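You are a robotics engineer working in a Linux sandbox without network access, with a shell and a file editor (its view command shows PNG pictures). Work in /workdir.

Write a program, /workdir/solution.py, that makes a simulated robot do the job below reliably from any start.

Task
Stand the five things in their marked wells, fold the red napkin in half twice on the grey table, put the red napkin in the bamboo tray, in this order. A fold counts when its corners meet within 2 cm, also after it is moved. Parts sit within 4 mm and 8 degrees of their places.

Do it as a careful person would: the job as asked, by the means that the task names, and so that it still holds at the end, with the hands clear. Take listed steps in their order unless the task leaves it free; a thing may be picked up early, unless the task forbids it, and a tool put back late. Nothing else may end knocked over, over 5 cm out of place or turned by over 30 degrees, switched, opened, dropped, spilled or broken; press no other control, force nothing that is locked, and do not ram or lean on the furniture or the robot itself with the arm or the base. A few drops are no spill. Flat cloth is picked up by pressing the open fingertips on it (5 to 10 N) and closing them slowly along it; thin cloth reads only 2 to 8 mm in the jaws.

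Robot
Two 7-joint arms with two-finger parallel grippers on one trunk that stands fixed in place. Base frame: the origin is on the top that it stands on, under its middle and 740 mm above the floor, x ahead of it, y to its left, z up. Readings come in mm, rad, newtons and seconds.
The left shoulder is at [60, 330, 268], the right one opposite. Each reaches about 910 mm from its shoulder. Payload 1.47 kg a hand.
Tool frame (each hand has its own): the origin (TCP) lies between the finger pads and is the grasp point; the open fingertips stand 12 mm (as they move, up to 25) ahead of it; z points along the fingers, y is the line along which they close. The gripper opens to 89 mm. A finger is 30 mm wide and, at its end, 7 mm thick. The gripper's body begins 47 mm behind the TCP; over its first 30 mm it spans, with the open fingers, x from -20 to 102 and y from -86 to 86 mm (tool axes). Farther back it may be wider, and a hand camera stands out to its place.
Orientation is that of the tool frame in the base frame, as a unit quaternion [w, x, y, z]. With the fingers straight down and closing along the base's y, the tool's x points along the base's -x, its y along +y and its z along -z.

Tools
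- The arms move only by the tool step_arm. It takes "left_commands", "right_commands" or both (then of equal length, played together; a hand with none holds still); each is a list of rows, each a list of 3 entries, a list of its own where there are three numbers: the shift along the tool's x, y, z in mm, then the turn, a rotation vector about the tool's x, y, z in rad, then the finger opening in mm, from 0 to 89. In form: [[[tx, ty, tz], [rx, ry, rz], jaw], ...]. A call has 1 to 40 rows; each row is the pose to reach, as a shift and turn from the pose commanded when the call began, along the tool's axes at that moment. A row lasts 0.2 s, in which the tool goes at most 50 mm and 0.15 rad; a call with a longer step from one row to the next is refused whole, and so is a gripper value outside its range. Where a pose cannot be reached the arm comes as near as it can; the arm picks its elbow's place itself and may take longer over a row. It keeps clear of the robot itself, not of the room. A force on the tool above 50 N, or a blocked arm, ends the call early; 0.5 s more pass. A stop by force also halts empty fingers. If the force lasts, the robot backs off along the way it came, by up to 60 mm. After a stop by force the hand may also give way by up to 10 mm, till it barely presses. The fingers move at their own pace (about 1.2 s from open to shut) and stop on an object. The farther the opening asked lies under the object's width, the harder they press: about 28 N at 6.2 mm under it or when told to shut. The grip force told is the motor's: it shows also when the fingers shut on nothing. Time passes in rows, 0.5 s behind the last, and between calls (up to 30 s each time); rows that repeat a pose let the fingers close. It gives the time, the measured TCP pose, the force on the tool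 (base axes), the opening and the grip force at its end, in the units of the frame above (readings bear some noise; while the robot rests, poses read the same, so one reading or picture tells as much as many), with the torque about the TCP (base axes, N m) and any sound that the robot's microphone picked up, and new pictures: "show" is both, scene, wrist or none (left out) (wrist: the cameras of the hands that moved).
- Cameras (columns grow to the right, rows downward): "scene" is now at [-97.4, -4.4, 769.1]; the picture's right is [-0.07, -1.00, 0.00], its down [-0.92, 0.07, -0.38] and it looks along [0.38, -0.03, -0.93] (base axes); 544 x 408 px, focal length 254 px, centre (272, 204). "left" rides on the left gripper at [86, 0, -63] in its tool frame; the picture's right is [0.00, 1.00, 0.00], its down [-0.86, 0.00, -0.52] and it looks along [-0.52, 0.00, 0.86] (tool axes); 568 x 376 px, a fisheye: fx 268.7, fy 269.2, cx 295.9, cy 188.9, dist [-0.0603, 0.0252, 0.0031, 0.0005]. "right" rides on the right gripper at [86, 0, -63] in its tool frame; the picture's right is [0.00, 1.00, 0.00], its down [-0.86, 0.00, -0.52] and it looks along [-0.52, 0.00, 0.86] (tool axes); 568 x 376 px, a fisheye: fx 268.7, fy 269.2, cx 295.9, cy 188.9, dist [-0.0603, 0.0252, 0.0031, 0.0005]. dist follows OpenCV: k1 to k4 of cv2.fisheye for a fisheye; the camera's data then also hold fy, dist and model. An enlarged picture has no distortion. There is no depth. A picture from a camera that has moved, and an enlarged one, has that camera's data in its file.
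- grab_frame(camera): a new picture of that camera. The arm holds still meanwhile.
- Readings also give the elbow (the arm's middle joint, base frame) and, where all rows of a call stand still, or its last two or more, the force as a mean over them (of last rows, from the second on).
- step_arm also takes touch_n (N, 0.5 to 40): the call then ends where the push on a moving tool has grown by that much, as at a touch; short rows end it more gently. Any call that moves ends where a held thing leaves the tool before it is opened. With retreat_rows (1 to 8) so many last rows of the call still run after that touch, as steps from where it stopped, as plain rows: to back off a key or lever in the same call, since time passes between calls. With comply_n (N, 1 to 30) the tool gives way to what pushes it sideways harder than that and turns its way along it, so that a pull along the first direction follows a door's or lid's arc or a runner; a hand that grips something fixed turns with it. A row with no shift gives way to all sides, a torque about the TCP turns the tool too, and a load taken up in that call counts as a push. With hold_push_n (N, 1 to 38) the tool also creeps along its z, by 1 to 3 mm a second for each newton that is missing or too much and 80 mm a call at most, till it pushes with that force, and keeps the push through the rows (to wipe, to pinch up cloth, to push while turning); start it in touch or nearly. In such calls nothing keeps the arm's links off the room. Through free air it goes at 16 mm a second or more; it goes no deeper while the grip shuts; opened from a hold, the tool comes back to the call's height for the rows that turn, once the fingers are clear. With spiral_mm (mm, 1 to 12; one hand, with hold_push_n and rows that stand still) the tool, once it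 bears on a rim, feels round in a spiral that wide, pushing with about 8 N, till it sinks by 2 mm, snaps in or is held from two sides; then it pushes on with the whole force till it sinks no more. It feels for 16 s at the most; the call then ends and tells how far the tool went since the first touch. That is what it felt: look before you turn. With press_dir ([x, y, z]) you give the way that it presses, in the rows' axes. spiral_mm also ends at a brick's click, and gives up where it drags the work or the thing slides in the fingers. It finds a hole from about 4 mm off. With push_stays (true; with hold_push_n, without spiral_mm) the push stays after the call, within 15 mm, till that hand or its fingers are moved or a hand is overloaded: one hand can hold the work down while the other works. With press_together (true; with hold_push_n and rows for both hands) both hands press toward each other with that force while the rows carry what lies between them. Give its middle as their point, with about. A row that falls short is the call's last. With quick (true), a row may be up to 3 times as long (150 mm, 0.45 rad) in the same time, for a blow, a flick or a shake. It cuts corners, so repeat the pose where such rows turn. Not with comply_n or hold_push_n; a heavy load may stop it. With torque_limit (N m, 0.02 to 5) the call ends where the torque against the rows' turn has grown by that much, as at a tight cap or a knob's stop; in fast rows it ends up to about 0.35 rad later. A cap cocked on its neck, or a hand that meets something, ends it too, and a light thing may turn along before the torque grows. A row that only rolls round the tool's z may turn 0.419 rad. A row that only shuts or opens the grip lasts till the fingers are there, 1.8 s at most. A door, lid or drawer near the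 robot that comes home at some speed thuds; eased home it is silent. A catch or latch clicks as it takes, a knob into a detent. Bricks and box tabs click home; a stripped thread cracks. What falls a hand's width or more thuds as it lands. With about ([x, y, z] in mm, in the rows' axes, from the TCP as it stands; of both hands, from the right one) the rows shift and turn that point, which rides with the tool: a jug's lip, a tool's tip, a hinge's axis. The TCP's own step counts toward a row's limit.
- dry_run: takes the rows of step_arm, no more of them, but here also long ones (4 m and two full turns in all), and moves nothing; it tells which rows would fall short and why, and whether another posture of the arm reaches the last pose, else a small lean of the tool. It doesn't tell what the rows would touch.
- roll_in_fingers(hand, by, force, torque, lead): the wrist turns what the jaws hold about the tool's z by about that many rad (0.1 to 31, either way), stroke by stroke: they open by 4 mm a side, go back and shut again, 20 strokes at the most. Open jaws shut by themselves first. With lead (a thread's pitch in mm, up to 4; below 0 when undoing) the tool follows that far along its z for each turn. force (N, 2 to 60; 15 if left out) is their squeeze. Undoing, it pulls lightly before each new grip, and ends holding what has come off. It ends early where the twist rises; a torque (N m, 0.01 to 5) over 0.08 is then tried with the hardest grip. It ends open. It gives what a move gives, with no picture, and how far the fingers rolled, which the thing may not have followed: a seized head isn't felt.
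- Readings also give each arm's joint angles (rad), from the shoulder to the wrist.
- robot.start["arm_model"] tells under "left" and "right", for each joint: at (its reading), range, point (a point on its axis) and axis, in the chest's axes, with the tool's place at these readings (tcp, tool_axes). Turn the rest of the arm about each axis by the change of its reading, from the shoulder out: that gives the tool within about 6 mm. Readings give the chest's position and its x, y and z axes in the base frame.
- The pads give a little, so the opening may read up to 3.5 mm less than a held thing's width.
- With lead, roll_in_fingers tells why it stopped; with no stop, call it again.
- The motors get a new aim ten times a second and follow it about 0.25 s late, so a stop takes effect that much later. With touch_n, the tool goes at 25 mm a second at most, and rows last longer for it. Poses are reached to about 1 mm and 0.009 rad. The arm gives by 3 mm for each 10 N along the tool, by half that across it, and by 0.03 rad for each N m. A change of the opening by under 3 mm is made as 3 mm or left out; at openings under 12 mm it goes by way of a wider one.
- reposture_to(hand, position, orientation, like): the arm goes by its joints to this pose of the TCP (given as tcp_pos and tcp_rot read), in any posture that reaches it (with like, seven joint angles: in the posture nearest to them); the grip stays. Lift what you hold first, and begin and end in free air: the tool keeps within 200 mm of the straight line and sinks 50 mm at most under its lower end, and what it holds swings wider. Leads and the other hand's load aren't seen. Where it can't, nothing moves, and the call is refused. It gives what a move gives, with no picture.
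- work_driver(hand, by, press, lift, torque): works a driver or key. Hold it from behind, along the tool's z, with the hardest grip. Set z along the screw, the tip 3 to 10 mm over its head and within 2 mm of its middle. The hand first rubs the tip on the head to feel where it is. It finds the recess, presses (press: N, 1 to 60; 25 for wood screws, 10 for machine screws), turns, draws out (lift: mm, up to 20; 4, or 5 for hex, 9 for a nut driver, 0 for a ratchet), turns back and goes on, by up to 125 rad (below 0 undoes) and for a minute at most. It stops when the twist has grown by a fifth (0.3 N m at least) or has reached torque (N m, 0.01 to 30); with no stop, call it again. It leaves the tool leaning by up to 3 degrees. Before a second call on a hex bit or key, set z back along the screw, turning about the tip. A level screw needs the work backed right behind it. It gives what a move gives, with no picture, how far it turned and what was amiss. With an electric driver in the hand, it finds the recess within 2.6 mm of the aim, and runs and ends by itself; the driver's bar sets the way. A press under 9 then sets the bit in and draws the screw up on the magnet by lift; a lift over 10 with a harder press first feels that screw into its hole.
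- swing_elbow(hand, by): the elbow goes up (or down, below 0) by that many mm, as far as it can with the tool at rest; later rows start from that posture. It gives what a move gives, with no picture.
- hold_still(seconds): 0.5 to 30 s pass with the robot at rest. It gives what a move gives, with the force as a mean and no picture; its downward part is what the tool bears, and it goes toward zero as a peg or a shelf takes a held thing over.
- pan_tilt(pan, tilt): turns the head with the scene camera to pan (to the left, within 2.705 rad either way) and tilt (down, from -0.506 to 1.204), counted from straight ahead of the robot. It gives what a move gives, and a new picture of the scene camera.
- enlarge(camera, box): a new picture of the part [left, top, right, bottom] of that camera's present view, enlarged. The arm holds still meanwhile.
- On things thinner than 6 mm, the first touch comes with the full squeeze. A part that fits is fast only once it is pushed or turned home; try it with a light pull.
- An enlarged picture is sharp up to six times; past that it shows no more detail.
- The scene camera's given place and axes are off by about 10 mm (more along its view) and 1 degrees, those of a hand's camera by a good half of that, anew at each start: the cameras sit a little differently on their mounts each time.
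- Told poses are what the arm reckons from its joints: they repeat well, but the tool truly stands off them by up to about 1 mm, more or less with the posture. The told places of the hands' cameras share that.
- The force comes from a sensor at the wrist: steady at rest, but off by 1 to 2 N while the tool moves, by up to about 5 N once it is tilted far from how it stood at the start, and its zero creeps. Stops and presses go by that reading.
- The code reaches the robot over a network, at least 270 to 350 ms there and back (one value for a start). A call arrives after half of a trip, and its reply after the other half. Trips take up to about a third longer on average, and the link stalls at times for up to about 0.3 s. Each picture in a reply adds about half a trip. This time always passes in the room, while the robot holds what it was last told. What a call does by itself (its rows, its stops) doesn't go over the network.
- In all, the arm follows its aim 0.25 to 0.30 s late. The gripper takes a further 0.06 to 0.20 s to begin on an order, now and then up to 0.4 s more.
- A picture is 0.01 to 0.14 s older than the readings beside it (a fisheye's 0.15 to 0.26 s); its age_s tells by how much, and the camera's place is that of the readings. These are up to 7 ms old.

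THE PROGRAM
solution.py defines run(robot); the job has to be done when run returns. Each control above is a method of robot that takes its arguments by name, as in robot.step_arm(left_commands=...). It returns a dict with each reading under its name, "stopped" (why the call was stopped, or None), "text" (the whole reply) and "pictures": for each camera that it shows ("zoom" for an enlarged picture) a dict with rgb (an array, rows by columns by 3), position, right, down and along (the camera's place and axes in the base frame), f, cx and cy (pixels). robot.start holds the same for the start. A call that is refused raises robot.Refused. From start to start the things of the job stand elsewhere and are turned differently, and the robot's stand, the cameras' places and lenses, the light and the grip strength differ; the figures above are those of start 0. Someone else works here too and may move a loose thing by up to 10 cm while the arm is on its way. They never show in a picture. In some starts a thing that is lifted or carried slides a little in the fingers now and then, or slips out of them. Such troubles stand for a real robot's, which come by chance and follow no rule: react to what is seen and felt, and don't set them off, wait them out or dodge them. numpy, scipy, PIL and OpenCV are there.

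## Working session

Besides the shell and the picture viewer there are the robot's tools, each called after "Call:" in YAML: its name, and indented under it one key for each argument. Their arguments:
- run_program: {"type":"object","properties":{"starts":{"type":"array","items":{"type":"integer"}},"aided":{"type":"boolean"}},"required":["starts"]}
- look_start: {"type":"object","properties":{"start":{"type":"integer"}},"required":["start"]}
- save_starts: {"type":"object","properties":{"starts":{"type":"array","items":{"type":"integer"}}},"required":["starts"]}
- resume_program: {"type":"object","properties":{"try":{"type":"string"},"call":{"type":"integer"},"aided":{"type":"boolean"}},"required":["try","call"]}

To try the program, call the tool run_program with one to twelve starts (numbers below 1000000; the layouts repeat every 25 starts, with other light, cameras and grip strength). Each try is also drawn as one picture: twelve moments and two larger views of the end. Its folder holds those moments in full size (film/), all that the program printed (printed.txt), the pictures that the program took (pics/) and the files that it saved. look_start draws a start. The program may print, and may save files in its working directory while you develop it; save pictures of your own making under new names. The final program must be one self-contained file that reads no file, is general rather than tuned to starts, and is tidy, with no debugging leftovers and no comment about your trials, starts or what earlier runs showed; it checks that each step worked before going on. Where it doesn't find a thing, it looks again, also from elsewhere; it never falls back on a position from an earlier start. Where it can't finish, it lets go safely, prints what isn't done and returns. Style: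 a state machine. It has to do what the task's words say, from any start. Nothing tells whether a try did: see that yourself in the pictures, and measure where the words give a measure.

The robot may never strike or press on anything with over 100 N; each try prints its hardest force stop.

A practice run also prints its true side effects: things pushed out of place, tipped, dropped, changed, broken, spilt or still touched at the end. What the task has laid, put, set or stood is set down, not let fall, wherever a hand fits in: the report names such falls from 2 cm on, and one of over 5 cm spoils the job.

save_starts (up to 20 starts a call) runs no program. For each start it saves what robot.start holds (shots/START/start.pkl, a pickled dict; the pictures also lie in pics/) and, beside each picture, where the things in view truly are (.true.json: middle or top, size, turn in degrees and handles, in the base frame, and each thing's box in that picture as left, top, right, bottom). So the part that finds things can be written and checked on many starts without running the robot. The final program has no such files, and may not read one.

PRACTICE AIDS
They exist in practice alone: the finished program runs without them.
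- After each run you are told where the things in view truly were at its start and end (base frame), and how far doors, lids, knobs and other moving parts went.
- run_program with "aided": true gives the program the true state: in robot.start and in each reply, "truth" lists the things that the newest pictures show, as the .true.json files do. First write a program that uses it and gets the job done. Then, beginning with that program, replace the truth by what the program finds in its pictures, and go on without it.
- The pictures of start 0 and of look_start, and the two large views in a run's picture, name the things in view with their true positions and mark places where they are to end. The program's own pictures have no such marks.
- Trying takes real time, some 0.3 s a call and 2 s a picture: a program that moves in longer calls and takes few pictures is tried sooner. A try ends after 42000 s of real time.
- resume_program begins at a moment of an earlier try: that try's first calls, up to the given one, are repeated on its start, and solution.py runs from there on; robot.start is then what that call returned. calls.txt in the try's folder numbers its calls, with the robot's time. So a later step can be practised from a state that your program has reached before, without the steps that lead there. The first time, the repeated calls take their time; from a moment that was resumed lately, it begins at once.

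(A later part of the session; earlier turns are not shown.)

```bash
cd /workdir; cat src/f_job.py
```

```text
# ---------------------------------------------------------------- the job

# Poses of the right hand from which its camera looks.
LOOKOUTS = (pose_of((323, -200), 315, PI, 0.3), pose_of((452, -80), 322, PI, 0.41),
            pose_of((323, 100), 315, PI, 0.3))
OVERVIEWS = (pose_of((510, -330), 250, 2.85, 0.92), pose_of((440, -540), 260, 2.05, 0.92),
             pose_of((450, -100), 260, -2.1, 0.92))
WELL_VIEWS = (((-50, -20), 130, -0.3, 0.0), ((-90, -60), 140, 1.7, 0.6), ((-10, -40), 170, 2.97, 0.54))

WELL_ORDER = (3, 4, 2, 1, 0)    # in which the fingers have room beside the filled wells
SEATED = 8.0                    # a thing that stops no higher than this over its seat is in its well
MOST_TROUBLES = 14
MOST_HANDLINGS = 8
MOST_SPREADS = 18
MOST_SCOOPS = 3


class Job:
    """The state machine: each state is a method that returns the next one."""

    def __init__(self, robot):
        self.rig = Rig(robot)
        self.troubles = 0
        self.handlings = 0              # of fallen things
        self.tray = None                # x, y, turn
        self.wells = {}                 # label: number of its well
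        self.waiting = list(KINDS)      # the things that are not in their wells yet
        self.places = {}                # kind: where it stands on the table
        self.in_doubt = False           # whether a thing may have fallen
        self.fallen = None              # kind, place, turn
        self.cloth = None               # places that the napkin covers meanwhile
        self.held = None                # the thing in the right hand
        self.grip = None                # the pose in which it was gripped
        self.upright = None             # its axis, in the tool frame
        self.front = None               # the x of the table's front edge
        self.areas = []                 # that the napkin covered before each spreading
        self.last_hold = np.zeros(2)    # where the hands last let go of the napkin
        self.repeats = 0                # how often in a row they have held that side
        self.folds = 0
        self.turned = False             # whether the twice folded napkin has its loose corners in front
        self.slides = 0
        self.scoops = 0                 # that were let go again
        self.outline = None
        self.tips = []
        self.corners = None             # of the folded napkin
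        self.stowed = False

    def run(self):
        state = self.locate_tray
        while state:
            try:
                state = state()
            except (Trouble, self.rig.robot.Refused) as trouble:
                print("Trouble:", trouble)
                self.troubles += 1
                state = self.recover if self.troubles <= MOST_TROUBLES + 2 else None
        self.report()

    def report(self):
        undone = [f"the {kind.name} is not in its well" for kind in self.waiting]
        undone += ["the napkin is not folded twice"] * (self.folds < 2)
        undone += ["the napkin is not in the tray"] * (not self.stowed)
        print("Not done: " + "; ".join(undone) + "." if undone else "The job is done.")

    # ---- after trouble

    def recover(self):
        """Sets down what the hands hold, lifts them clear, and starts over from looking."""
        rig = self.rig
        if self.held and self.still_held():
            self.put_back()
        self.held, self.in_doubt = None, True
        if any(holds_cloth(rig, hand) for hand in HANDS):
            self.lay_down()
        for hand in HANDS:
            if rig.gap(hand) < 80:
                rig.set_jaws([hand], min(89.0, max(30.0, rig.gap(hand) + 14)))
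        rig.play(rig.lines({hand: [hovering(rig.pose(hand))] for hand in HANDS}, 25))
        return self.locate_tray if self.troubles < MOST_TROUBLES else None

    def still_held(self):
        return abs(self.rig.gap("right") - 2 * self.held.radius + 1) < 4.5

    def put_back(self):
        """Stands the held thing where it was taken from or, if there is no way there, where the hand is."""
        rig, pose = self.rig, self.rig.pose("right")
        way = carry_poses(self.held, self.grip, self.well_of(self.held), pose[3])
        by_the_middle = [way[1]] if pose[1] > way[1][1] else []
        try:
            rig.move({"right": [raised(pose, max(0.0, way[0][2] - pose[2]))]}, 30)
            for stop in (*by_the_middle, way[0]):
                rig.travel("right", raised(stop, 40))
            rig.move({"right": [raised(self.grip, 30)]}, 30)
        except Trouble as trouble:
            print("Trouble:", trouble)
        pose = rig.pose("right")
        rig.feel({"right": [raised(pose, self.grip[2] - 8 - pose[2])]}, 3, 3)

    def lay_down(self):
        """Lowers cloth that still hangs in the fingers onto the free part of the table."""
        rig = self.rig
        stage = stage_of(rig, [hand for hand in HANDS if holds_cloth(rig, hand)])
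        for hand in set(HANDS) - set(stage):
            rig.play(rig.lines({hand: [raised(rig.pose(hand), 60)]}))
            rig.park_left() if hand == "left" else rig.travel(hand, ASIDE)
        shift = (STRIP_X, self.free_limit() - 170) - middle_of(stage)
        high = {hand: eased_pose(hand, pose[:2], max(pose[2], 330), pose[3]) for hand, pose in stage.items()}
        over, low = [{hand: eased_pose(hand, pose[:2] + shift + (0, on), z, pose[3]) for hand, pose in stage.items()}
                     for on, z in ((-60, 330), (90, 80))]
        rig.play(rig.lines(goals_of(high, over, low), 35))
        rig.feel(goals_of(lifted(stage_of(rig, stage), -62)), 5, 5)

    # ---- the tray

    def sight_tray(self):
        """Finds the tray roughly; a closer measure of it is kept unless it has moved."""
        self.rig.park_left()
        for pose in (*LOOKOUTS[::-1], *OVERVIEWS):
            self.rig.travel("right", pose, 89)
            tray = find_tray(self.rig.look("right"))
            if tray is not None:
                if self.tray is None or length((tray - self.tray) * (1, 1, 150)) > 14:
                    self.tray = tray
                return
        raise Trouble("the tray does not show")

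    def locate_tray(self):
        self.sight_tray()
        return self.measure_wells if self.waiting else self.feel_table_edge

    def measure_wells(self):
        """Sees the empty wells from three sides, which also tells how the hand's camera sits."""
        rig, sightings, fix = self.rig, [], self.rig.fix["right"]
        empty = [self.wells[kind.label] for kind in self.waiting] if self.wells else list(range(5))
        for offset, z, heading, pitch in WELL_VIEWS:
            pose = pose_of(on_tray(self.tray, offset), z, heading + self.tray[2], pitch)
            rig.travel("right", hovering(pose) if len(empty) < 5 else pose, 89)
            wells, reach = on_tray(self.tray, WELLS), 14 if sightings or self.wells else 35
            around = corners_of(wells.min(0) - reach - 25, wells.max(0) + reach + 25)
            view = rig.look("right", at_height(around, WELL_TOP))
            found = find_wells(view, self.tray, empty, reach)
            if len(found) >= (1 if self.wells else 3):
                sightings.append((view, list(found), view.project(at_height(list(found.values()), WELL_TOP))))
                self.tray, rig.fix["right"], miss = calibrate(sightings, self.tray, fix, bool(self.wells))
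                if miss > 3:
                    rig.fix["right"] = fix
                    raise Trouble("the wells do not lie in their row")
        if len(sightings) < (1 if self.wells else 3):
            raise Trouble("the wells do not show")
        self.wells = self.wells or read_labels(view, self.tray)
        self.waiting.sort(key=lambda kind: WELL_ORDER.index(self.wells[kind.label]))
        return self.survey_things

    def well_of(self, kind):
        return on_tray(self.tray, WELLS[self.wells[kind.label]])

    # ---- the five things

    def survey_things(self):
        """Finds the things that are still to be placed. In doubt it looks farther, and for fallen ones too."""
        views, plan = [], Plan((40, -560), (540, self.tray[1] + 125 if self.in_doubt else 60), 2.0)
        free = np.all([length(plan.places - post) > radius for post, radius in (
            ((0, 0), 120), (self.rig.arms["left"].foot, 145), (self.rig.arms["right"].foot, 75),
            *[(self.well_of(kind), 38) for kind in KINDS if kind not in self.waiting])], axis=0)
        for pose in OVERVIEWS + LOOKOUTS * self.in_doubt:
            self.rig.travel("right", pose, 89)
            views.append(self.rig.look("right"))
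        self.places = find_things(views, self.waiting, plan, free)
        missing = [kind for kind in self.waiting if kind not in self.places]
        if not self.in_doubt:
            self.in_doubt = bool(missing)
            return self.survey_things if missing else self.pick
        lying = {kind: find_fallen(views, kind, plan, free, np.radians(np.arange(0, 180, 12)))
                 for kind in missing or self.waiting[:1]}
        kind = max(lying, key=lambda kind: lying[kind][0])
        if lying[kind][0] > LEAST_LYING_SCORE + 0.07 * (not missing):
            self.places.pop(kind, None)
            self.fallen, self.cloth = (kind, *lying[kind][1:]), CLOTH_PLAN.places[red_patches(views[-2], 10.0) > 0]
            return self.stand_up
        if not self.places:
            raise Trouble(f"the {kind.name} does not show")
        return self.pick

    def floor_at(self, place):
        if beyond_tray(self.tray, place) > 0:
            return 0.0
        return TRAY_FLOOR if turned(place - self.tray[:2], -self.tray[2])[0] > TRAY_OPEN[0, 0] else WELL_TOP

    def obstacles(self):
        """The things that stand on the table or in their wells, as (kind, place, floor)."""
        return ([(kind, place, 0.0) for kind, place in self.places.items()]
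                + [(kind, self.well_of(kind), TRAY_FLOOR) for kind in KINDS if kind not in self.waiting])

    def has_room(self, kind, pose):
        """Whether the right hand can come down to the pose, open for the kind."""
        arm = self.rig.arms["right"]
        return (clearance(pose, kind.opening, self.obstacles()) > 4 and arm.foot_room(pose, kind.opening) > FOOT_ROOM
                and all(arm.posture(stop) is not None for stop in (pose, hovering(pose))))

    def free_spots(self, kind):
        """Places on the bare table, each with a heading for the hand, the roomiest first."""
        rated = []
        for spot in Plan((280, -380), (441, -219), 40.0).places.reshape(-1, 2):
            room = min([length(self.cloth - spot).min(initial=200) - 30]
                       + [length(place - spot) - other.radius - 40 for other, place, _ in self.obstacles()])
            for heading in np.arange(12) * PI / 6:
                hand = clearance(stood_up(kind, spot, heading), 89, self.obstacles())
                rated.append((min(room, hand, 45) - 0.05 * length(spot - (360, -300)), spot, heading))
        return [(spot, heading) for _, spot, heading in sorted(rated, key=lambda entry: -entry[0])]

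    def grip_for_fallen(self):
        """Looks at the fallen thing's ends. Returns a grip, and whether that is the one to stand it up by."""
        rig, (kind, place, turn) = self.rig, self.fallen
        floor, ways = self.floor_at(place), []
        for pitch, heading in product((FALLEN_PITCH, 0.1, 0.5), (turn, turn + PI)):
            grip = fallen_grip(kind, place, floor, heading, pitch)
            if not self.has_room(kind, grip) or ways and pitch != FALLEN_PITCH:
                continue
            rig.travel("right", hovering(grip), kind.opening)
            rig.move({"right": [raised(grip, 85)]})
            view = rig.look("right")
            rig.move({"right": [hovering(grip)]})
            plan = Plan(place - 70, place + 71, 2.0)
            near = np.all(np.abs(turned(plan.places - place, -heading)) < (22, 12), axis=-1)
            score, *closer = find_fallen([view], kind, plan, near, heading + np.radians(np.arange(-20, 21, 5)), floor)
            seen, heading = closer if score > LEAST_LYING_SCORE else (place, heading)
            seen = seen - 0.7 * turned(seen - place, -heading)[0] * unit(heading)
            marks = end_marks(view, kind, seen, floor, heading) if pitch == FALLEN_PITCH else 0.0
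            ways.append((marks, fallen_grip(kind, seen, floor, heading, pitch)))
        if not ways:
            raise Trouble(f"there is no way to grip the fallen {kind.name}")
        marks, grip = max(ways, key=lambda way: way[0])
        return grip, len(ways) == 2 or marks > LEAST_MARKS

    def way_to_free_spot(self, kind, grip, standing):
        """Poses that take a fallen thing to where it stands, or lies with both its ends in reach."""
        rig = self.rig
        for spot, heading in self.free_spots(kind):
            heading = grip[3] + wrap(heading - grip[3])
            goal = stood_up(kind, spot, heading) if standing else fallen_grip(kind, spot, 0.0, heading, grip[4])
            later = [] if standing else [fallen_grip(kind, spot, 0.0, heading + turn) for turn in (0, PI)]
            way = [hovering(grip), hovering(goal), raised(goal, 16)]
            if all(self.has_room(kind, pose) for pose in (goal, *later)) and rig.can_follow("right", way):
                return way
        raise Trouble(f"there is no room for the fallen {kind.name}")

    def stand_up(self):
        """Stands the fallen thing on a free spot; if its top is out of reach, first lays it there."""
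        rig, kind = self.rig, self.fallen[0]
        grip, standing = self.grip_for_fallen()
        rig.travel("right", hovering(grip), kind.opening)
        if not rig.can_follow("right", [grip]):
            rig.repose("right", rig.arms["right"].posture(hovering(grip)))
        way = self.way_to_free_spot(kind, grip, standing)
        rig.move({"right": [raised(grip, 30)]}, 25)
        rig.feel({"right": [grip]}, 4, 4)
        rig.set_jaws(["right"], 2 * kind.radius - 8)
        self.held, self.grip = kind, rig.pose("right")
        if not self.still_held():
            raise Trouble(f"the {kind.name} is not in the fingers")
        rig.move({"right": way}, 30)
        rig.feel({"right": [raised(way[-1], -32)]}, 3, 3)
        rig.set_jaws(["right"], kind.opening)
        self.held, back = None, approach_pose(rig.pose("right"))
        rig.move({"right": [back, hovering(back)]}, 25)
        self.handlings += 1
        return self.survey_things if self.handlings < MOST_HANDLINGS else None

    def approach(self):
        """Brings the open hand near a thing that it can grip. Returns its kind, hold and heading."""
        rig, placing = self.rig, PLACING_HEADING + self.tray[2]
        for kind, place in self.places.items():
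            others = [entry for entry in self.obstacles() if entry[0] is not kind]
            ways = ways_to_grip(rig.arms["right"], kind, place, others, self.well_of(kind), placing)
            for hold, heading in islice(ways, 12):
                grip = grip_pose(hold, place, self.floor_at(place), heading)
< truncated lines 279-306 >
...self.still_held():
            raise Trouble(f"the {self.held.name} has left the fingers")
        return self.place

    def aim_at_well(self):
        """The pose that has the held thing's foot over its well, from one picture of both."""
        rig, kind = self.rig, self.held
        number, pose = self.wells[kind.label], rig.pose("right")
        top = pose[:2] + kind.reach * unit(pose[3])
        view = rig.look("right", np.vstack([
            at_height(top + ring(8) * (kind.top + 10), CARRY_HEIGHT + kind.height),
            at_height(self.well_of(kind) + ring(8) * (kind.top + 20), WELL_TOP)]))
        well = find_wells(view, self.tray, [number], 6).get(number)
        top = trace_top(view, kind, top, CARRY_HEIGHT, 6.0, np.ones(view.rgb.shape[:2], np.float32))
        if well is None or top is None:
            raise Trouble(f"the {kind.name} and its well do not both show")
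        self.tray[:2] += well - self.well_of(kind)
        foot = top - kind.height * (rig.measured("right")[1] @ self.upright)[:2]
        return shifted(pose, well - foot)

    def lower_to(self, seat):
        """Lowers the held thing by touch, more firmly once it has entered its well. Returns what is lacking."""
        for force in (3, 9):
            self.rig.feel({"right": [raised(seat, -4)]}, 2.5, force)
            if not self.still_held():
                raise Trouble(f"the {self.held.name} has left the fingers")
            lacking = self.rig.measured("right")[0][2] - seat[2]
            if not SEATED < lacking < WELL_TOP - TRAY_FLOOR - 4.5:
                break
        return lacking

    def place(self):
        """Stands the thing in its well; where it meets the rim, it is tried round the spot where it sank farthest."""
        rig, kind, above = self.rig, self.held, self.aim_at_well()
        low = raised(above, WELL_TOP + 8 - CARRY_HEIGHT)
        rig.move({"right": [above, raised(low, 10)]}, 25)
        least, offsets = np.inf, [np.zeros(2)]
        while offsets:
            offset = offsets.pop(0)
            rig.move({"right": [shifted(low, offset)]}, 5)
            lacking = self.lower_to(raised(shifted(above, offset), TRAY_FLOOR - CARRY_HEIGHT))
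            if lacking < SEATED:
                rig.set_jaws(["right"], 2 * kind.radius + 12)
                rig.move({"right": [shifted(above, offset)]}, 25)
                return self.check_seat
            rig.move({"right": [shifted(low, offset)]}, 10)
            if lacking < least - 2:
                least, offsets = lacking, [*(offset + 2.0 * ring(6)), *(offset + 4.2 * ring(10))]
        raise Trouble(f"the {kind.name} does not go into its well")

    def check_seat(self):
        """Looks for the thing's top over its well, from farther back if it does not show."""
        rig, kind, self.held = self.rig, self.held, None
        pose = rig.pose("right")
        for back, up in ((0, 0), (40, 20), (20, 70)):
            rig.travel("right", raised(shifted(pose, -back * unit(pose[3])), up), 89 if back else None)
            top = trace_top(rig.look("right"), kind, self.well_of(kind), TRAY_FLOOR, 5.0)
            if top is not None and length(top - self.well_of(kind)) < 5:
                self.waiting, self.in_doubt = [other for other in self.waiting if other.name != kind.name], False
                return self.survey_things if self.waiting else self.feel_table_edge
        raise Trouble(f"the {kind.name} does not show in its well")

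    # ---- the napkin

    def free_limit(self):
        """The y up to which the table is free for the napkin."""
        return min(100.0, on_tray(self.tray, corners_of(-TRAY_SIZE / 2, TRAY_SIZE / 2))[:, 1].min() - 35)

    def feel_table_edge(self):
        """Finds the table's front edge with the side of the shut fingers."""
        rig, y = self.rig, self.free_limit() - 300
        for x in () if self.front else (540, 590, 640):
            below = tip_pose((x, y), -10, 0.0)
            rig.travel("right", hovering(below), 0)
            rig.move({"right": [raised(below, 45)]})
            if not rig.feel({"right": [below]}, 5, 3) and rig.feel({"right": [shifted(below, (-110, 0))]}, 4, 2):
                self.front = rig.measured("right")[0][0] - 15
            rig.move({"right": [shifted(raised(rig.pose("right"), 6), (6, 0)), hovering(rig.pose("right"))]})
            if self.front:
                break
        if not self.front:
            raise Trouble("the table's front edge is not to be felt")
        return self.survey_napkin

    def safe_ways(self, plans):
        """The ways to carry out the plans that keep the hands off the tray and what stands in it."""
        seated = np.c_[at_height(on_tray(self.tray, WELLS), 52), WELL_RADII + 10]
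        rim = evenly(on_tray(self.tray, corners_of(*TRAY_OPEN)), 5.0)
        return roomiest(self.rig, [plan for plan in plans if all(
            pose[0] + 12 + 16 * abs(np.sin(pose[3])) < self.front and length(rim - pose[:2]).min() > 42
            for pose in plan.pinches.values())], seated)

    def napkin_outlines(self, poses, count, z=1.0):
        """The napkin's outline from that many of the poses."""
        self.rig.park_left()
        outlines = []
        for pose in (*poses, *OVERVIEWS):
            self.rig.travel("right", pose, 89)
            outline = napkin_outline(self.rig.look("right"), z)
            outlines += [] if outline is None else [outline]
            if len(outlines) == count:
                return outlines
        raise Trouble("the napkin does not show")

    def survey_napkin(self):
        """Checks the folds that were made; without any, checks whether the napkin lies open."""
        if self.folds:
            self.outline, = self.napkin_outlines(LOOKOUTS[1:], 1, 2.0 * self.folds)
            self.corners = folded_corners(self.outline, self.folds, self.front)
            if self.corners is not None:
                if self.folds == 2 and not self.turned:
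                    return self.turn_round
                if length(self.corners[:2] - self.jutting_side()).max() > 5 + self.slides + 2 * self.scoops:
                    return self.slide_out
                self.slides = 0
                return self.fold_again if self.folds == 1 else self.stow
            self.folds = 0
        first, self.outline, last = self.napkin_outlines(LOOKOUTS, 3)
        self.tips = tips_of(self.outline, (first, last))
        slack = 1.5 * sum(area > 0.97 * SIDE ** 2 for area in self.areas[-4:])
        return self.fold_once if lies_open(self.outline, slack) else self.spread

    def reach_for(self, plans):
        """Brings the hands over the pinches of the first plan that the robot can carry out."""
        for plan in islice(plans, 10):
            if take_up_position(self.rig, plan.stages(), PINCH_OPENING):
                self.check_unmoved(next(reversed(plan.pinches)))
                return plan
        return None

    def check_unmoved(self, hand):
        if has_moved(self.rig.look(hand), self.outline, 25 if self.folds or lies_open(self.outline) else 55):
            raise Trouble("the napkin is not where it was seen")

    def times_held(self, plan):
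        return self.repeats * (length(middle_of(plan.pinches) - self.last_hold) < 70)

    def ways_to_spread(self):
        """By a smooth side, over the table's edge if it can be; or else by what seems an edge; where
        that has not helped for a while, with one hand. A side that was just held would keep its flaws."""
        outline, table = self.outline, (self.front, self.free_limit())
        plans = [(stray + 7 * (plan.course.way != PI) + 20 * self.times_held(plan), plan)
                 for stray, *pair in smooth_sides(outline, self.tips)
                 for plan in side_spreadings(*pair, *table) if self.times_held(plan) < 2]
        for _, plan in sorted(plans, key=lambda entry: entry[0]):
            yield from self.safe_ways([plan])[:2]
        if len(self.areas) % 4 or max(self.areas[-2:]) > 0.55 * SIDE ** 2:
            for pair, inset in product(likely_edges(outline, self.tips)[:7], (55, 80)):
                plans = rough_spreadings(outline, *pair, inset, *table)
                yield from self.safe_ways(plan for plan in plans if not self.times_held(plan))[:1]
        for tip in sorted(self.tips, key=lambda tip: -tip.trust):
            yield from self.safe_ways(draggings(corner_pinch(tip, 1), table[1]))[:1]
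        yield from self.safe_ways(draggings(over_cloth(outline.mean(0), PI / 2), table[1]))

    def spread(self):
        """Hangs the napkin from an edge, pulls it taut and lays it out on the table."""
        rig = self.rig
        self.areas.append(area_of(self.outline))
        if len(self.areas) > MOST_SPREADS:
            return None
        plan = self.reach_for(self.ways_to_spread())
        if plan is None:
            raise Trouble("there is no way to take hold of the napkin")
        take_hold(rig, plan)
        carry_cloth(rig, plan.lifting(), 45)
        rig.feel(goals_of(plan.laying(plan.widest)[0]), 4, 2.5)
        taut = length(span_of(below(stage_of(rig, plan.pinches))))
        carry_cloth(rig, plan.laying(taut - 5), 35)
        self.repeats, self.last_hold = self.times_held(plan) + 1, middle_of(stage_of(rig, plan.pinches))
        smooth_out(rig, plan.pinches)
        lift_off(rig, plan.pinches)
        return self.survey_napkin

    def fold_once(self):
        """Lifts the napkin by its middle line and lays it down doubled, along x."""
        rig, y = self.rig, self.free_limit() - 205
        plan = self.reach_for(way for ends in middle_lines(self.outline, self.tips)
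                              for way in self.safe_ways(halvings(ends, y))[:2])
        if plan is None:
            return self.spread
        take_hold(rig, plan)
        carry_cloth(rig, plan.lifting(), 25)
        carry_cloth(rig, plan.laying(plan.widest), 25)
        self.repeats, self.last_hold = 2, middle_of(stage_of(rig, HANDS))
        rig.set_jaws(HANDS, 26)
        lift_off(rig, HANDS, (0, -26))
        self.folds = 1
        return self.survey_napkin

    def jutting_side(self):
        """Where the folded napkin's front side has to lie to be taken by its faces."""
        side, x = self.corners[:2], self.front + OVERHANG
        middle, half = np.clip(side[:, 1].mean(), -45, self.free_limit() - 90), length(side[1] - side[0]) / 2
        return np.array([[x, middle - half], [x, middle + half]])

    def slide_out(self):
        """Presses on the folded napkin and slides it until its end juts over the table's front edge."""
        rig = self.rig
        self.slides += 1
        inward = SIDE / self.folds - 50 if self.corners[:2, 0].mean() > self.front + OVERHANG else 50
        start, end = pressing_stage(self.corners[:2], inward), pressing_stage(self.jutting_side(), inward)
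        if not take_up_position(rig, [lifted(start, 125), start, end], 30):
            self.folds = 0
            raise Trouble("there is no way to slide the napkin")
        self.check_unmoved("right")
        rig.move(goals_of(lifted(start, 25), start), 35)
        work_on_cloth(rig, start, end, (30, 30), 4)
        lift_off(rig, HANDS)
        return self.survey_napkin

    def take_jutting_end(self):
        """Returns where the fingertips hold the napkin's front end.

        Where the jaws do not read the thickness of its layers, they let it go again and None is returned.
        """
        rig = self.rig
        places = {hand: np.array([self.front + 5, y]) for hand, (_, y) in side_places(self.corners[:2]).items()}
        if not take_up_position(rig, scooping(places), EDGE_OPENING):
            raise Trouble("the hands cannot reach under the napkin")
        self.check_unmoved("right")
        scoop_up(rig, places)
        excess = np.array([rig.gap(hand) for hand in HANDS]) - LAYER * 2 ** self.folds
        least = -0.7 * self.folds
        if np.all((excess > least) & (excess < 2.2)) or self.scoops >= MOST_SCOOPS and excess.min() > least:
            self.scoops = 0
            return places
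        let_go(rig, places, SCOOP_HEIGHT, SCOOP_LEAN)
        self.scoops += 1
        if self.scoops > MOST_SCOOPS:
            raise Trouble("the napkin's layers are not in the fingers")
        return None

    def fold_again(self):
        """Turns the jutting end over, so that its loose corners come onto those of the other end.

        What the fingers have drawn in while they shut shows in how far the other end has followed.
        """
        rig, places = self.rig, side_places(self.corners[:1:-1])
        head, tail = [edges_at(self.outline, corner) for corner in self.corners[1:3]]
        head[0] = max(head[0], tail[0] + SIDE + 1)
        start = self.take_jutting_end()
        if start is None:
            return self.survey_napkin
        end = moved(places, *(tail - places["left"] + (head - start["left"]) * (1, -1) + (5, 0)))
        carry_cloth(rig, turning_over(start, moved(end, 16))[:3], 25)
        outline = napkin_outline(rig.look("right"), 2.0)
        drawn = np.zeros(2) if outline is None else edges_at(outline, tail + (8, 0)) - tail
        end = moved(end, 2 * drawn[0], drawn[1])
        carry_cloth(rig, turning_over(start, end)[3:], 25)
        let_go(rig, end, 16, -0.2)
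        self.folds, self.turned = 2, False
        return self.survey_napkin

    def turn_round(self):
        """Presses on the twice folded napkin and turns it until its loose corners lie in front."""
        rig, middle = self.rig, self.corners.mean(0)
        heading = angle_of(middle - rig.arms["right"].foot) + PI / 2
        turn = PI / 2 + angle_of(self.corners[1] - self.corners[0])
        start, halfway, end = [{"right": over_cloth(middle, heading - share * turn)} for share in (0, 0.5, 1)]
        if not take_up_position(rig, [lifted(start, 125), start, halfway, end], EDGE_OPENING):
            raise Trouble("there is no way to turn the napkin")
        self.check_unmoved("right")
        rig.move(goals_of(lifted(start, 25), start), 35)
        work_on_cloth(rig, start, end, (EDGE_OPENING, EDGE_OPENING), 5)
        lift_off(rig, start)
        self.turned = True
        return self.survey_napkin

    def stow(self):
        """Takes the folded napkin by its loose corners and lays it in the tray."""
        rig = self.rig
        self.sight_tray()
        start = self.take_jutting_end()
        if start is None:
            return self.survey_napkin
        end = side_places(on_tray(self.tray, np.array([[90, -103], [90, 63]])))
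        carry_cloth(rig, stowing(start, end), 28)
        let_go(rig, end, TRAY_FLOOR + 15, 0.4)
        return self.check_tray

    def check_tray(self):
        outline, = self.napkin_outlines(LOOKOUTS[::-1], 1, TRAY_FLOOR + 4)
        self.stowed = beyond_tray(self.tray, outline).max() < 5 and folded_corners(outline, 2, self.front) is not None
        return None if self.stowed else self.survey_napkin


def run(robot):
    Job(robot).run()
```

```bash
cd /workdir; sed -n 275,310p src/f_job.py; cat src/e_hands.py
```

```text
            others = [entry for entry in self.obstacles() if entry[0] is not kind]
            ways = ways_to_grip(rig.arms["right"], kind, place, others, self.well_of(kind), placing)
            for hold, heading in islice(ways, 12):
                grip = grip_pose(hold, place, self.floor_at(place), heading)
                try:
                    rig.travel("right", approach_pose(grip), kind.opening)
                except Trouble:
                    continue
                carry = carry_poses(hold, grip, self.well_of(kind), placing)
                if rig.reaches({"right": [raised(grip, 40), grip, *carry[:2]]}):
                    return kind, hold, heading
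        raise Trouble("there is no way to grip a thing")

    def pick(self):
        rig = self.rig
        kind, hold, heading = self.approach()
        floor = self.floor_at(self.places[kind])
        place = trace_top(rig.look("right"), kind, self.places[kind], floor, 10.0)
        if place is None:
            raise Trouble(f"the {kind.name} is not where it was seen")
        self.grip = grip_pose(hold, place, floor, heading)
        rig.move({"right": [raised(self.grip, 60), self.grip]}, 22)
        rig.set_jaws(["right"], 2 * kind.radius - 8)
        self.held, self.upright = hold, rig.measured("right")[1].T @ UP
        if not self.still_held():
            raise Trouble(f"the {kind.name} is not in the fingers")
        return self.carry

    def carry(self):
        way = carry_poses(self.held, self.grip, self.well_of(self.held), PLACING_HEADING + self.tray[2])
        self.rig.move({"right": way}, 35)
        if not self.still_held():
            raise Trouble(f"the {self.held.name} has left the fingers")
        return self.place

    def aim_at_well(self):


# ---------------------------------------------------------------- handling cloth

PINCH_OPENING = 44.0
PINCH_FORCE = 6.0
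CORNER_INSET = 34.0     # of a pinch, along the edge that it closes along
NEAREST = 138.0         # that the two hands come to each other
STRIP_X = 308.0         # the middle of the strip along y on which the napkin is laid
ASIDE = pose_of((400, -480), 300, PI)  # where the right hand waits
SETTLED = "held thing"  # is in the reason for a stop also when cloth only settles in the fingers
SHOULDERS = {"left": (60, 330, 268), "right": (60, -330, 268)}

# A stage is a dict with a pose for each hand that takes part in a move.


def goals_of(*stages):
    return {hand: [stage[hand] for stage in stages] for hand in stages[0]}


def middle_of(stage):
    return np.mean([pose[:2] for pose in stage.values()], axis=0)


def span_of(stage):
    """From the right hand to the left one; zero if only one takes part."""
    poses = list(stage.values())
    return poses[0][:2] - poses[-1][:2]


def lifted(stage, by):
    return {hand: raised(pose, by) for hand, pose in stage.items()}


def widened(stage, apart):
    """The stage with the hands that far apart."""
    middle, scale = middle_of(stage), apart / max(length(span_of(stage)), 1.0)
    return {hand: shifted(pose, (pose[:2] - middle) * (scale - 1)) for hand, pose in stage.items()}


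def stage_of(rig, hands):
    return {hand: rig.pose(hand) for hand in hands}


def tip_pose(xy, z, heading, swing=(0.0, 0.0), opening=0.0):
    """The pose that has the fingertips' middle at a place. swing is the way they lean, and how far."""
    pose = pose_of(xy, z, heading, *turned(swing, -heading))
    pose[:3] -= finger_length(opening) * axes_of(pose)[:, 2]
    return pose


def eased_pose(hand, xy, z, heading, swing=(0.0, 0.0), reach=615):
    """The same for shut fingers; near to or far from its shoulder the hand leans to ease the reach."""
    wrist = np.r_[xy - 270 * np.sin(swing), z + 270 * np.cos(length(swing))] - SHOULDERS[hand]
    excess = max(0.0, length(wrist) - reach) + min(0.0, length(wrist[:2]) - min(222 + z / 2, 310))
    return tip_pose(xy, z, heading, swing + excess / 250 * unit(angle_of(wrist)))


def level_pose(hand, xy, z, heading):
    """The same, but the hand only pitches, so that both fingertips can bear on the table."""
    swings = np.outer(sorted(np.linspace(-0.52, 0.52, 53), key=abs), unit(heading))
    swing = swings[np.minimum(length(xy - 270 * np.sin(swings) - SHOULDERS[hand][:2]), 232).argmax()]
    return tip_pose(xy, z + 15 * length(swing), heading, swing)


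def over_cloth(xy, heading):
    return tip_pose(xy, 10.0, heading)


def below(stage):
    """The hands upright over the cloth, with their fingertips where the stage has them."""
    return {hand: over_cloth((pose[:3] + FINGERTIP * axes_of(pose)[:, 2])[:2], pose[3])
            for hand, pose in stage.items()}


def aloft(stage, z, swing=(0.0, 0.0)):
    return {hand: eased_pose(hand, pose[:2], z, pose[3], swing) for hand, pose in stage.items()}


def bearing(stage, z=10.0):
    return {hand: level_pose(hand, pose[:2], z, pose[3]) for hand, pose in stage.items()}


def holds_cloth(rig, hand):
    return rig.jaw[hand] == 0 and 0.5 < rig.gap(hand) < 16


def carry_cloth(rig, stages, stride):
    """Takes held cloth through the stages; one on the way that an arm cannot quite reach is passed by."""
    for _ in range(len(stages) + 1):
        stopped = rig.play(rig.lines(goals_of(*stages), stride))
        if stopped and SETTLED not in stopped or not all(holds_cloth(rig, hand) for hand in stages[0]):
            raise Trouble(stopped or "a hand does not hold the napkin")
        misses = [max(length(rig.measured(hand)[0] - pose[:3]) for hand, pose in stage.items()) for stage in stages]
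        if misses[-1] < (3 if stopped else 20):
            return
        stages = stages[np.argmin(misses) + 1:] or stages[-1:]
    raise Trouble("a hand fell short with the napkin")


def lift_off(rig, hands, aside=(0, 0)):
    poses = {hand: shifted(rig.pose(hand), aside) for hand in hands}
    stages = [lifted(poses, 12), aloft(below(poses), 75), aloft(below(poses), 150)]
    if rig.play(rig.lines(goals_of(*stages), 35)):
        rig.move(goals_of(*stages[1:]), 35)


def take_up_position(rig, stages, opening):
    """Brings the hands to the first stage. Returns whether the robot can go on through the others."""
    try:
        rig.park_left()
        rig.travel("right", stages[0].get("right", ASIDE), opening)
        if "left" in stages[0]:
            rig.travel("left", stages[0]["left"], opening)
    except Trouble:
        return False
    return rig.reaches(goals_of(*stages))


# ---- pinching it up from the table

@dataclass
class Course:
    """How hanging cloth is laid out: the hands go from start along way, sinking, and it trails them."""
    start: np.ndarray
    way: float
    profile: tuple      # how far along, and how high, the fingertips are at each stage
    heading: float      # of the hands, or the opposite of it
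    lean: float = 0.0   # of the fingers toward the trailing cloth, at the end
    drift: float = 0.0  # of the start along x, for each mm that the hands are apart


def along_the_table(end, way, drop, heading, **others):
    """For cloth that hangs drop below the fingertips. Its lower edge is dragged, so as not to curl under."""
    profile = ((0, drop + 25), (20, drop), (70, drop - 28), (drop + 25, 34), (drop + 45, 15))
    return Course(end - (drop + 45) * unit(way), way, profile, heading, **others)


def over_the_edge(front, y):
    """Toward the robot from beyond the table, whose edge strokes out what is turned under."""
    profile = ((0, SIDE), (0, 140), (55, 125), (150, 60), (SIDE + 12, 28), (SIDE + 37, 15))
    return Course(np.array([front + 45, y]), PI, profile, 0.0)


@dataclass
class Handling:
    """A plan for pinching the cloth, lifting it and laying it out anew."""
    pinches: dict
    course: Course
    apart: float = 0.0  # the hands, when they have pinched
    widest: float = 0.0  # and at the most, when they have pulled the cloth taut

    def swung(self, share, apart):
        """The hands on their way from the pinches (share 0) round to the course's start (share 1)."""
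        course, stage, turn = self.course, widened(self.pinches, apart), 0.0
        middle, start = middle_of(stage), course.start + (course.drift * apart, 0)
        if len(stage) == 2:
            turn = (course.way + PI / 4) % PI - PI / 4 - wrap(angle_of(span_of(stage)) - PI / 2)
        return {hand: over_cloth(middle + share * (start - middle) + turned(pose[:2] - middle, share * turn),
                                 pose[3] + share * (turn + wrap(2 * (course.heading - pose[3] - turn)) / 2))
                for hand, pose in stage.items()}

    def lifting(self):
        return [aloft(self.swung(share, self.apart - 4), 20 + rise * (self.course.profile[0][1] - 20))
                for share, rise in ((0, 0.2), (0, 0.5), (0.08, 0.8), (0.3, 1), (0.65, 1), (1, 1))]

    def laying(self, apart):
        course, hanging = self.course, self.swung(1, apart)
        way, run = unit(course.way), course.profile[-1][0]
        return [aloft({hand: shifted(pose, ahead * way) for hand, pose in hanging.items()},
                      z, -course.lean * ahead / run * way) for ahead, z in course.profile]

    def stages(self):
        return [aloft(self.pinches, 150), bearing(self.pinches), bearing(widened(self.pinches, self.apart)),
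                *self.lifting(), *self.laying(self.widest)]

    def turned_hands(self):
        """The same plan for each way round that the hands can be."""
        for turns in product((0, PI), repeat=len(self.pinches)):
            yield replace(self, pinches={hand: pose + [0, 0, 0, turn, 0, 0]
                                         for (hand, pose), turn in zip(self.pinches.items(), turns)})


def roomiest(rig, plans, obstacles):
    """Those ways to carry out the plans that the arms can follow, the roomiest first."""
    plans = [way for plan in plans for way in plan.turned_hands()]
    rooms = [rig.room_along(goals_of(*plan.stages()), obstacles) for plan in plans]
    return [plans[i] for i in np.argsort(rooms)[::-1] if rooms[i] > 9]


def edge_pinch(place, along, side):
    """A pinch that closes along an edge, which has the cloth to its left (side 1) or right (-1)."""
    inward = along + side * PI / 2
    return over_cloth(place + 14 * unit(inward), inward)


def corner_pinch(tip, side):
    """A pinch at a tip, on the edge that leaves it (side 1) or comes to it (-1)."""
    return edge_pinch(tip.place + CORNER_INSET * unit(tip.edges[side]), tip.edges[side], side)


def spreadings(one, other, widest, front, limit):
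    """Plans for laying the cloth out, same face up and short of y = limit, by two pinches in their
    order on the outline: over the table's edge, and either way along the table."""
    drop, apart = SIDE - 30, max(length(one[:2] - other[:2]) - PINCH_OPENING, NEAREST)
    courses = [over_the_edge(front, limit - SIDE / 2),
               *[along_the_table(np.array([front - 74, y]), way, drop, PI / 2, drift=-0.5)
                 for y, way in ((limit - drop - 43, -PI / 2), (limit - 25, PI / 2))]]
    return [Handling(dict(zip(HANDS, order)), course, apart, max(widest, apart))
            for order, course in zip(((one, other), (one, other), (other, one)), courses)]


def side_spreadings(first, second, front, limit):
    """By the two corners of a side that lies smooth."""
    one, other = corner_pinch(first, 1), corner_pinch(second, -1)
    return spreadings(one, other, length(one[:2] - other[:2]) - PINCH_OPENING + 25, front, limit)


def rough_spreadings(outline, first, second, inset, front, limit):
    """By the edge between two tips. Only the surer corner is pinched itself, for a tip that is a fold
    would keep its crease; the other hand stays inset from its tip."""
    edge, steps = stretch(outline, first, second), int(inset / OUTLINE_STEP)
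    pinches, run = [], len(edge) * OUTLINE_STEP - PINCH_OPENING
    for tip, other, side in ((first, second, 1), (second, first, -1)):
        if tip.trust > other.trust:
            pinches.append(corner_pinch(tip, side))
            run -= CORNER_INSET
        else:
            place, way, _ = fit_line(edge[::side][steps - 10:steps + 11])
            pinches.append(edge_pinch(place, angle_of(way), side))
            run -= inset
    roomy = length(pinches[0][:2] - pinches[1][:2]) > NEAREST and run > NEAREST
    return spreadings(*pinches, min(run + 50, SIDE - 80), front, limit)[1:] if roomy else []


def draggings(pinch, limit):
    """By one hand; a corner comes to lie at the trailing end."""
    course = along_the_table(np.array([STRIP_X, limit - 25]), PI / 2, SIDE + 40, PI / 2)
    return [Handling({hand: pinch}, course) for hand in HANDS]


def halvings(ends, y):
    """Plans for lifting the cloth by the line between two places on its edges, so that it hangs
    doubled, and for laying it down with the fold at y."""
    along = angle_of(ends[1] - ends[0])
    poses = [over_cloth(end + side * 16 * unit(along), along) for end, side in zip(ends, (1, -1))]
    apart = length(poses[0][:2] - poses[1][:2])
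    course = along_the_table(np.array([STRIP_X, y + PINCH_OPENING / 2]), -PI / 2, (SIDE - PINCH_OPENING) / 2,
                             0.0, lean=0.5)
    return [Handling(dict(zip(HANDS, order)), course, apart, apart - 4) for order in (poses, poses[::-1])]


def work_on_cloth(rig, start, end, openings, force):
    """Goes from one stage to the other, and from one opening to the other, with the fingertips pressed down.

    Returns why it stopped, or None.
    """
    farthest = max(length((end[hand] - start[hand])[:4] * (1, 1, 0, 60)) for hand in start)
    shares = np.r_[np.zeros(8), np.linspace(0, 1, int(max(np.ptp(openings) / 4, farthest / 6)) + 2)[1:], 1]
    jaws = openings[0] + shares * (openings[1] - openings[0])
    stages = [{hand: raised(pose + share * (end[hand] - pose), finger_length(jaw) - finger_length(jaws[0]))
               for hand, pose in start.items()} for share, jaw in zip(shares, jaws)]
    return rig.play(goals_of(*stages), dict.fromkeys(start, jaws), hold_push_n=force)


def take_hold(rig, plan):
    """Shuts the fingertips along the cloth, which raises a ridge; a hand that gets none tries again."""
    pinches, drawn = bearing(plan.pinches), bearing(widened(plan.pinches, plan.apart))
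    for opening in PINCH_OPENING + np.array([0, 6, 14]):
        rig.move(goals_of(lifted(pinches, 25), pinches), 35, opening)
        if work_on_cloth(rig, pinches, drawn, (opening, 0), PINCH_FORCE):
            rig.set_jaws(pinches, 0)
        rig.play(goals_of(lifted(stage_of(rig, pinches), 14)))
        pinches = {hand: pose for hand, pose in pinches.items() if not 1.35 < rig.gap(hand) < 16}
        if not pinches:
            return
        rig.set_jaws(pinches, opening)
    raise Trouble("the napkin does not come up in the fingers")


def smooth_out(rig, hands):
    """Undoes the pinches. The hands come down inward, so that the loose ends trail outward; then the
    fingers open pressed on the cloth, and the outer ones draw the ridges out."""
    stage, opening = below(stage_of(rig, hands)), PINCH_OPENING + 12
    apart = length(span_of(stage))
    start = bearing(widened(stage, apart - 14), 4)
    rig.play(rig.lines(goals_of(bearing(stage, 14), start), 6))
    work_on_cloth(rig, start, bearing(widened(stage, apart + opening + 3), 4), (0, opening), 4)


# ---- taking it by its faces where it juts over the table's front edge

OVERHANG = 26.0
EDGE_OPENING = 84.0
SCOOP_LEAN = 0.68
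SCOOP_HEIGHT = 11.0
OUTWARD = {"left": PI / 2, "right": -PI / 2}    # headings that keep the cameras apart


def side_places(side, inward=0.0):
    """For each hand, a place by one end of a side of the folded cloth, which runs from right to left."""
    along = angle_of(side[1] - side[0])
    return {hand: side.mean(0) + out * unit(along) + inward * unit(along + PI / 2)
            for hand, out in zip(HANDS, (66.5, -66.5))}


def leaning_stage(places, z, lean, opening=0.0):
    """The hands side by side, leaning toward -x, each with its lower fingertip at its place
    and its upper one clear of the table."""
    stage = {}
    for hand, place in places.items():
        inward = np.array([-np.sign(lean), 0.0, 0.0]) * opening / 2
        pose = eased_pose(hand, place + inward[:2], z, OUTWARD[hand], np.array([-lean, 0.0]), 640)
        _, across, ahead = axes_of(pose).T
        upward = across * np.sign(across[2]) * opening / 2
        pose[:3] += (FINGERTIP - finger_length(opening)) * ahead + upward - inward
        stage[hand] = raised(pose, max(0.0, SCOOP_HEIGHT - z - 2 * upward[2]))
    return stage


def moved(places, x, y=0.0):
    return {hand: place + (x, y) for hand, place in places.items()}


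def between(places, others, share):
    return {hand: place + share * (others[hand] - place) for hand, place in places.items()}


def pressing_stage(side, inward):
    """The hands over the cloth, that far inward of the two ends of a side, where they can slide it."""
    turn = angle_of(side[1] - side[0]) - PI / 2
    return {hand: raised(over_cloth(place, OUTWARD[hand] + turn), 6)
            for hand, place in side_places(side, inward).items()}


def scooping(places):
    """Stages that bring a finger of each hand down past the jutting cloth, in under it, and up to the
    places; the last three brush the cloth outward and upward, so that it comes to lie along the pads."""
    sweep = ((-3, -41), (6, -20), (8, 6), (0, SCOOP_HEIGHT))
    return ([leaning_stage(moved(places, 40), z, 0.35, EDGE_OPENING) for z in (130, -17)]
            + [leaning_stage(moved(places, out), z, SCOOP_LEAN, EDGE_OPENING) for out, z in sweep])


def scoop_up(rig, places):
    """Lifts the jutting cloth on one finger of each hand, and shuts the other on it."""
    stages, jaws = scooping(places), np.r_[np.linspace(EDGE_OPENING, 0, 13)[1:], 0, 0]
    rig.move(goals_of(*stages[1:3]), 22)
    rig.move(goals_of(*stages[3:]), 8)
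    stages = [leaning_stage(places, SCOOP_HEIGHT, SCOOP_LEAN, jaw) for jaw in jaws]
    if rig.play(goals_of(*stages), dict.fromkeys(places, jaws)):
        rig.move(goals_of(stages[-1]), 5)


def turning_over(start, end):
    """Stages that carry the held end in an arc over the rest of the cloth; the third is the highest."""
    return [leaning_stage(between(start, end, share), z, lean) for share, z, lean in (
        (0.07, 48, 0.4), (0.22, 95, 0.3), (0.45, 120, 0.15), (0.7, 104, 0), (0.9, 58, -0.15), (1, 16, -0.2))]


def stowing(start, end):
    """Stages that lift the folded cloth clear, take it over the tray and draw it out on its floor."""
    hang = SIDE / 2 - OVERHANG
    over = moved(end, -hang - 20)
    return [leaning_stage(places, z, 0.4) for places, z in (
        (moved(start, -12), 50), (moved(start, -45), 125), (moved(start, -85), hang + 50),
        (between(moved(start, -85), over, 0.5), hang + 55), (over, hang + 45), (moved(over, 3), hang + 12),
        (moved(over, 50), hang - 22), (moved(end, -30), 50), (end, TRAY_FLOOR + 15))]


def let_go(rig, places, z, lean):
    """Draws the lower finger out from under the cloth's end, which settles, and lifts the hands."""
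    shares, back = np.linspace(0, 1, 7)[1:], 30 * np.sign(lean)
    stages = [leaning_stage(moved(places, share * back), z, lean, 28 * share) for share in shares]
    rig.play(goals_of(*stages), dict.fromkeys(places, 28 * shares))
    rig.move(goals_of(leaning_stage(moved(places, 1.15 * back), z + 20, lean, 28),
                      leaning_stage(moved(places, back), 75, lean, 28),
                      leaning_stage(moved(places, 40 if lean < 0 else 0), HOVER, 0.2, 28)), 25)
```

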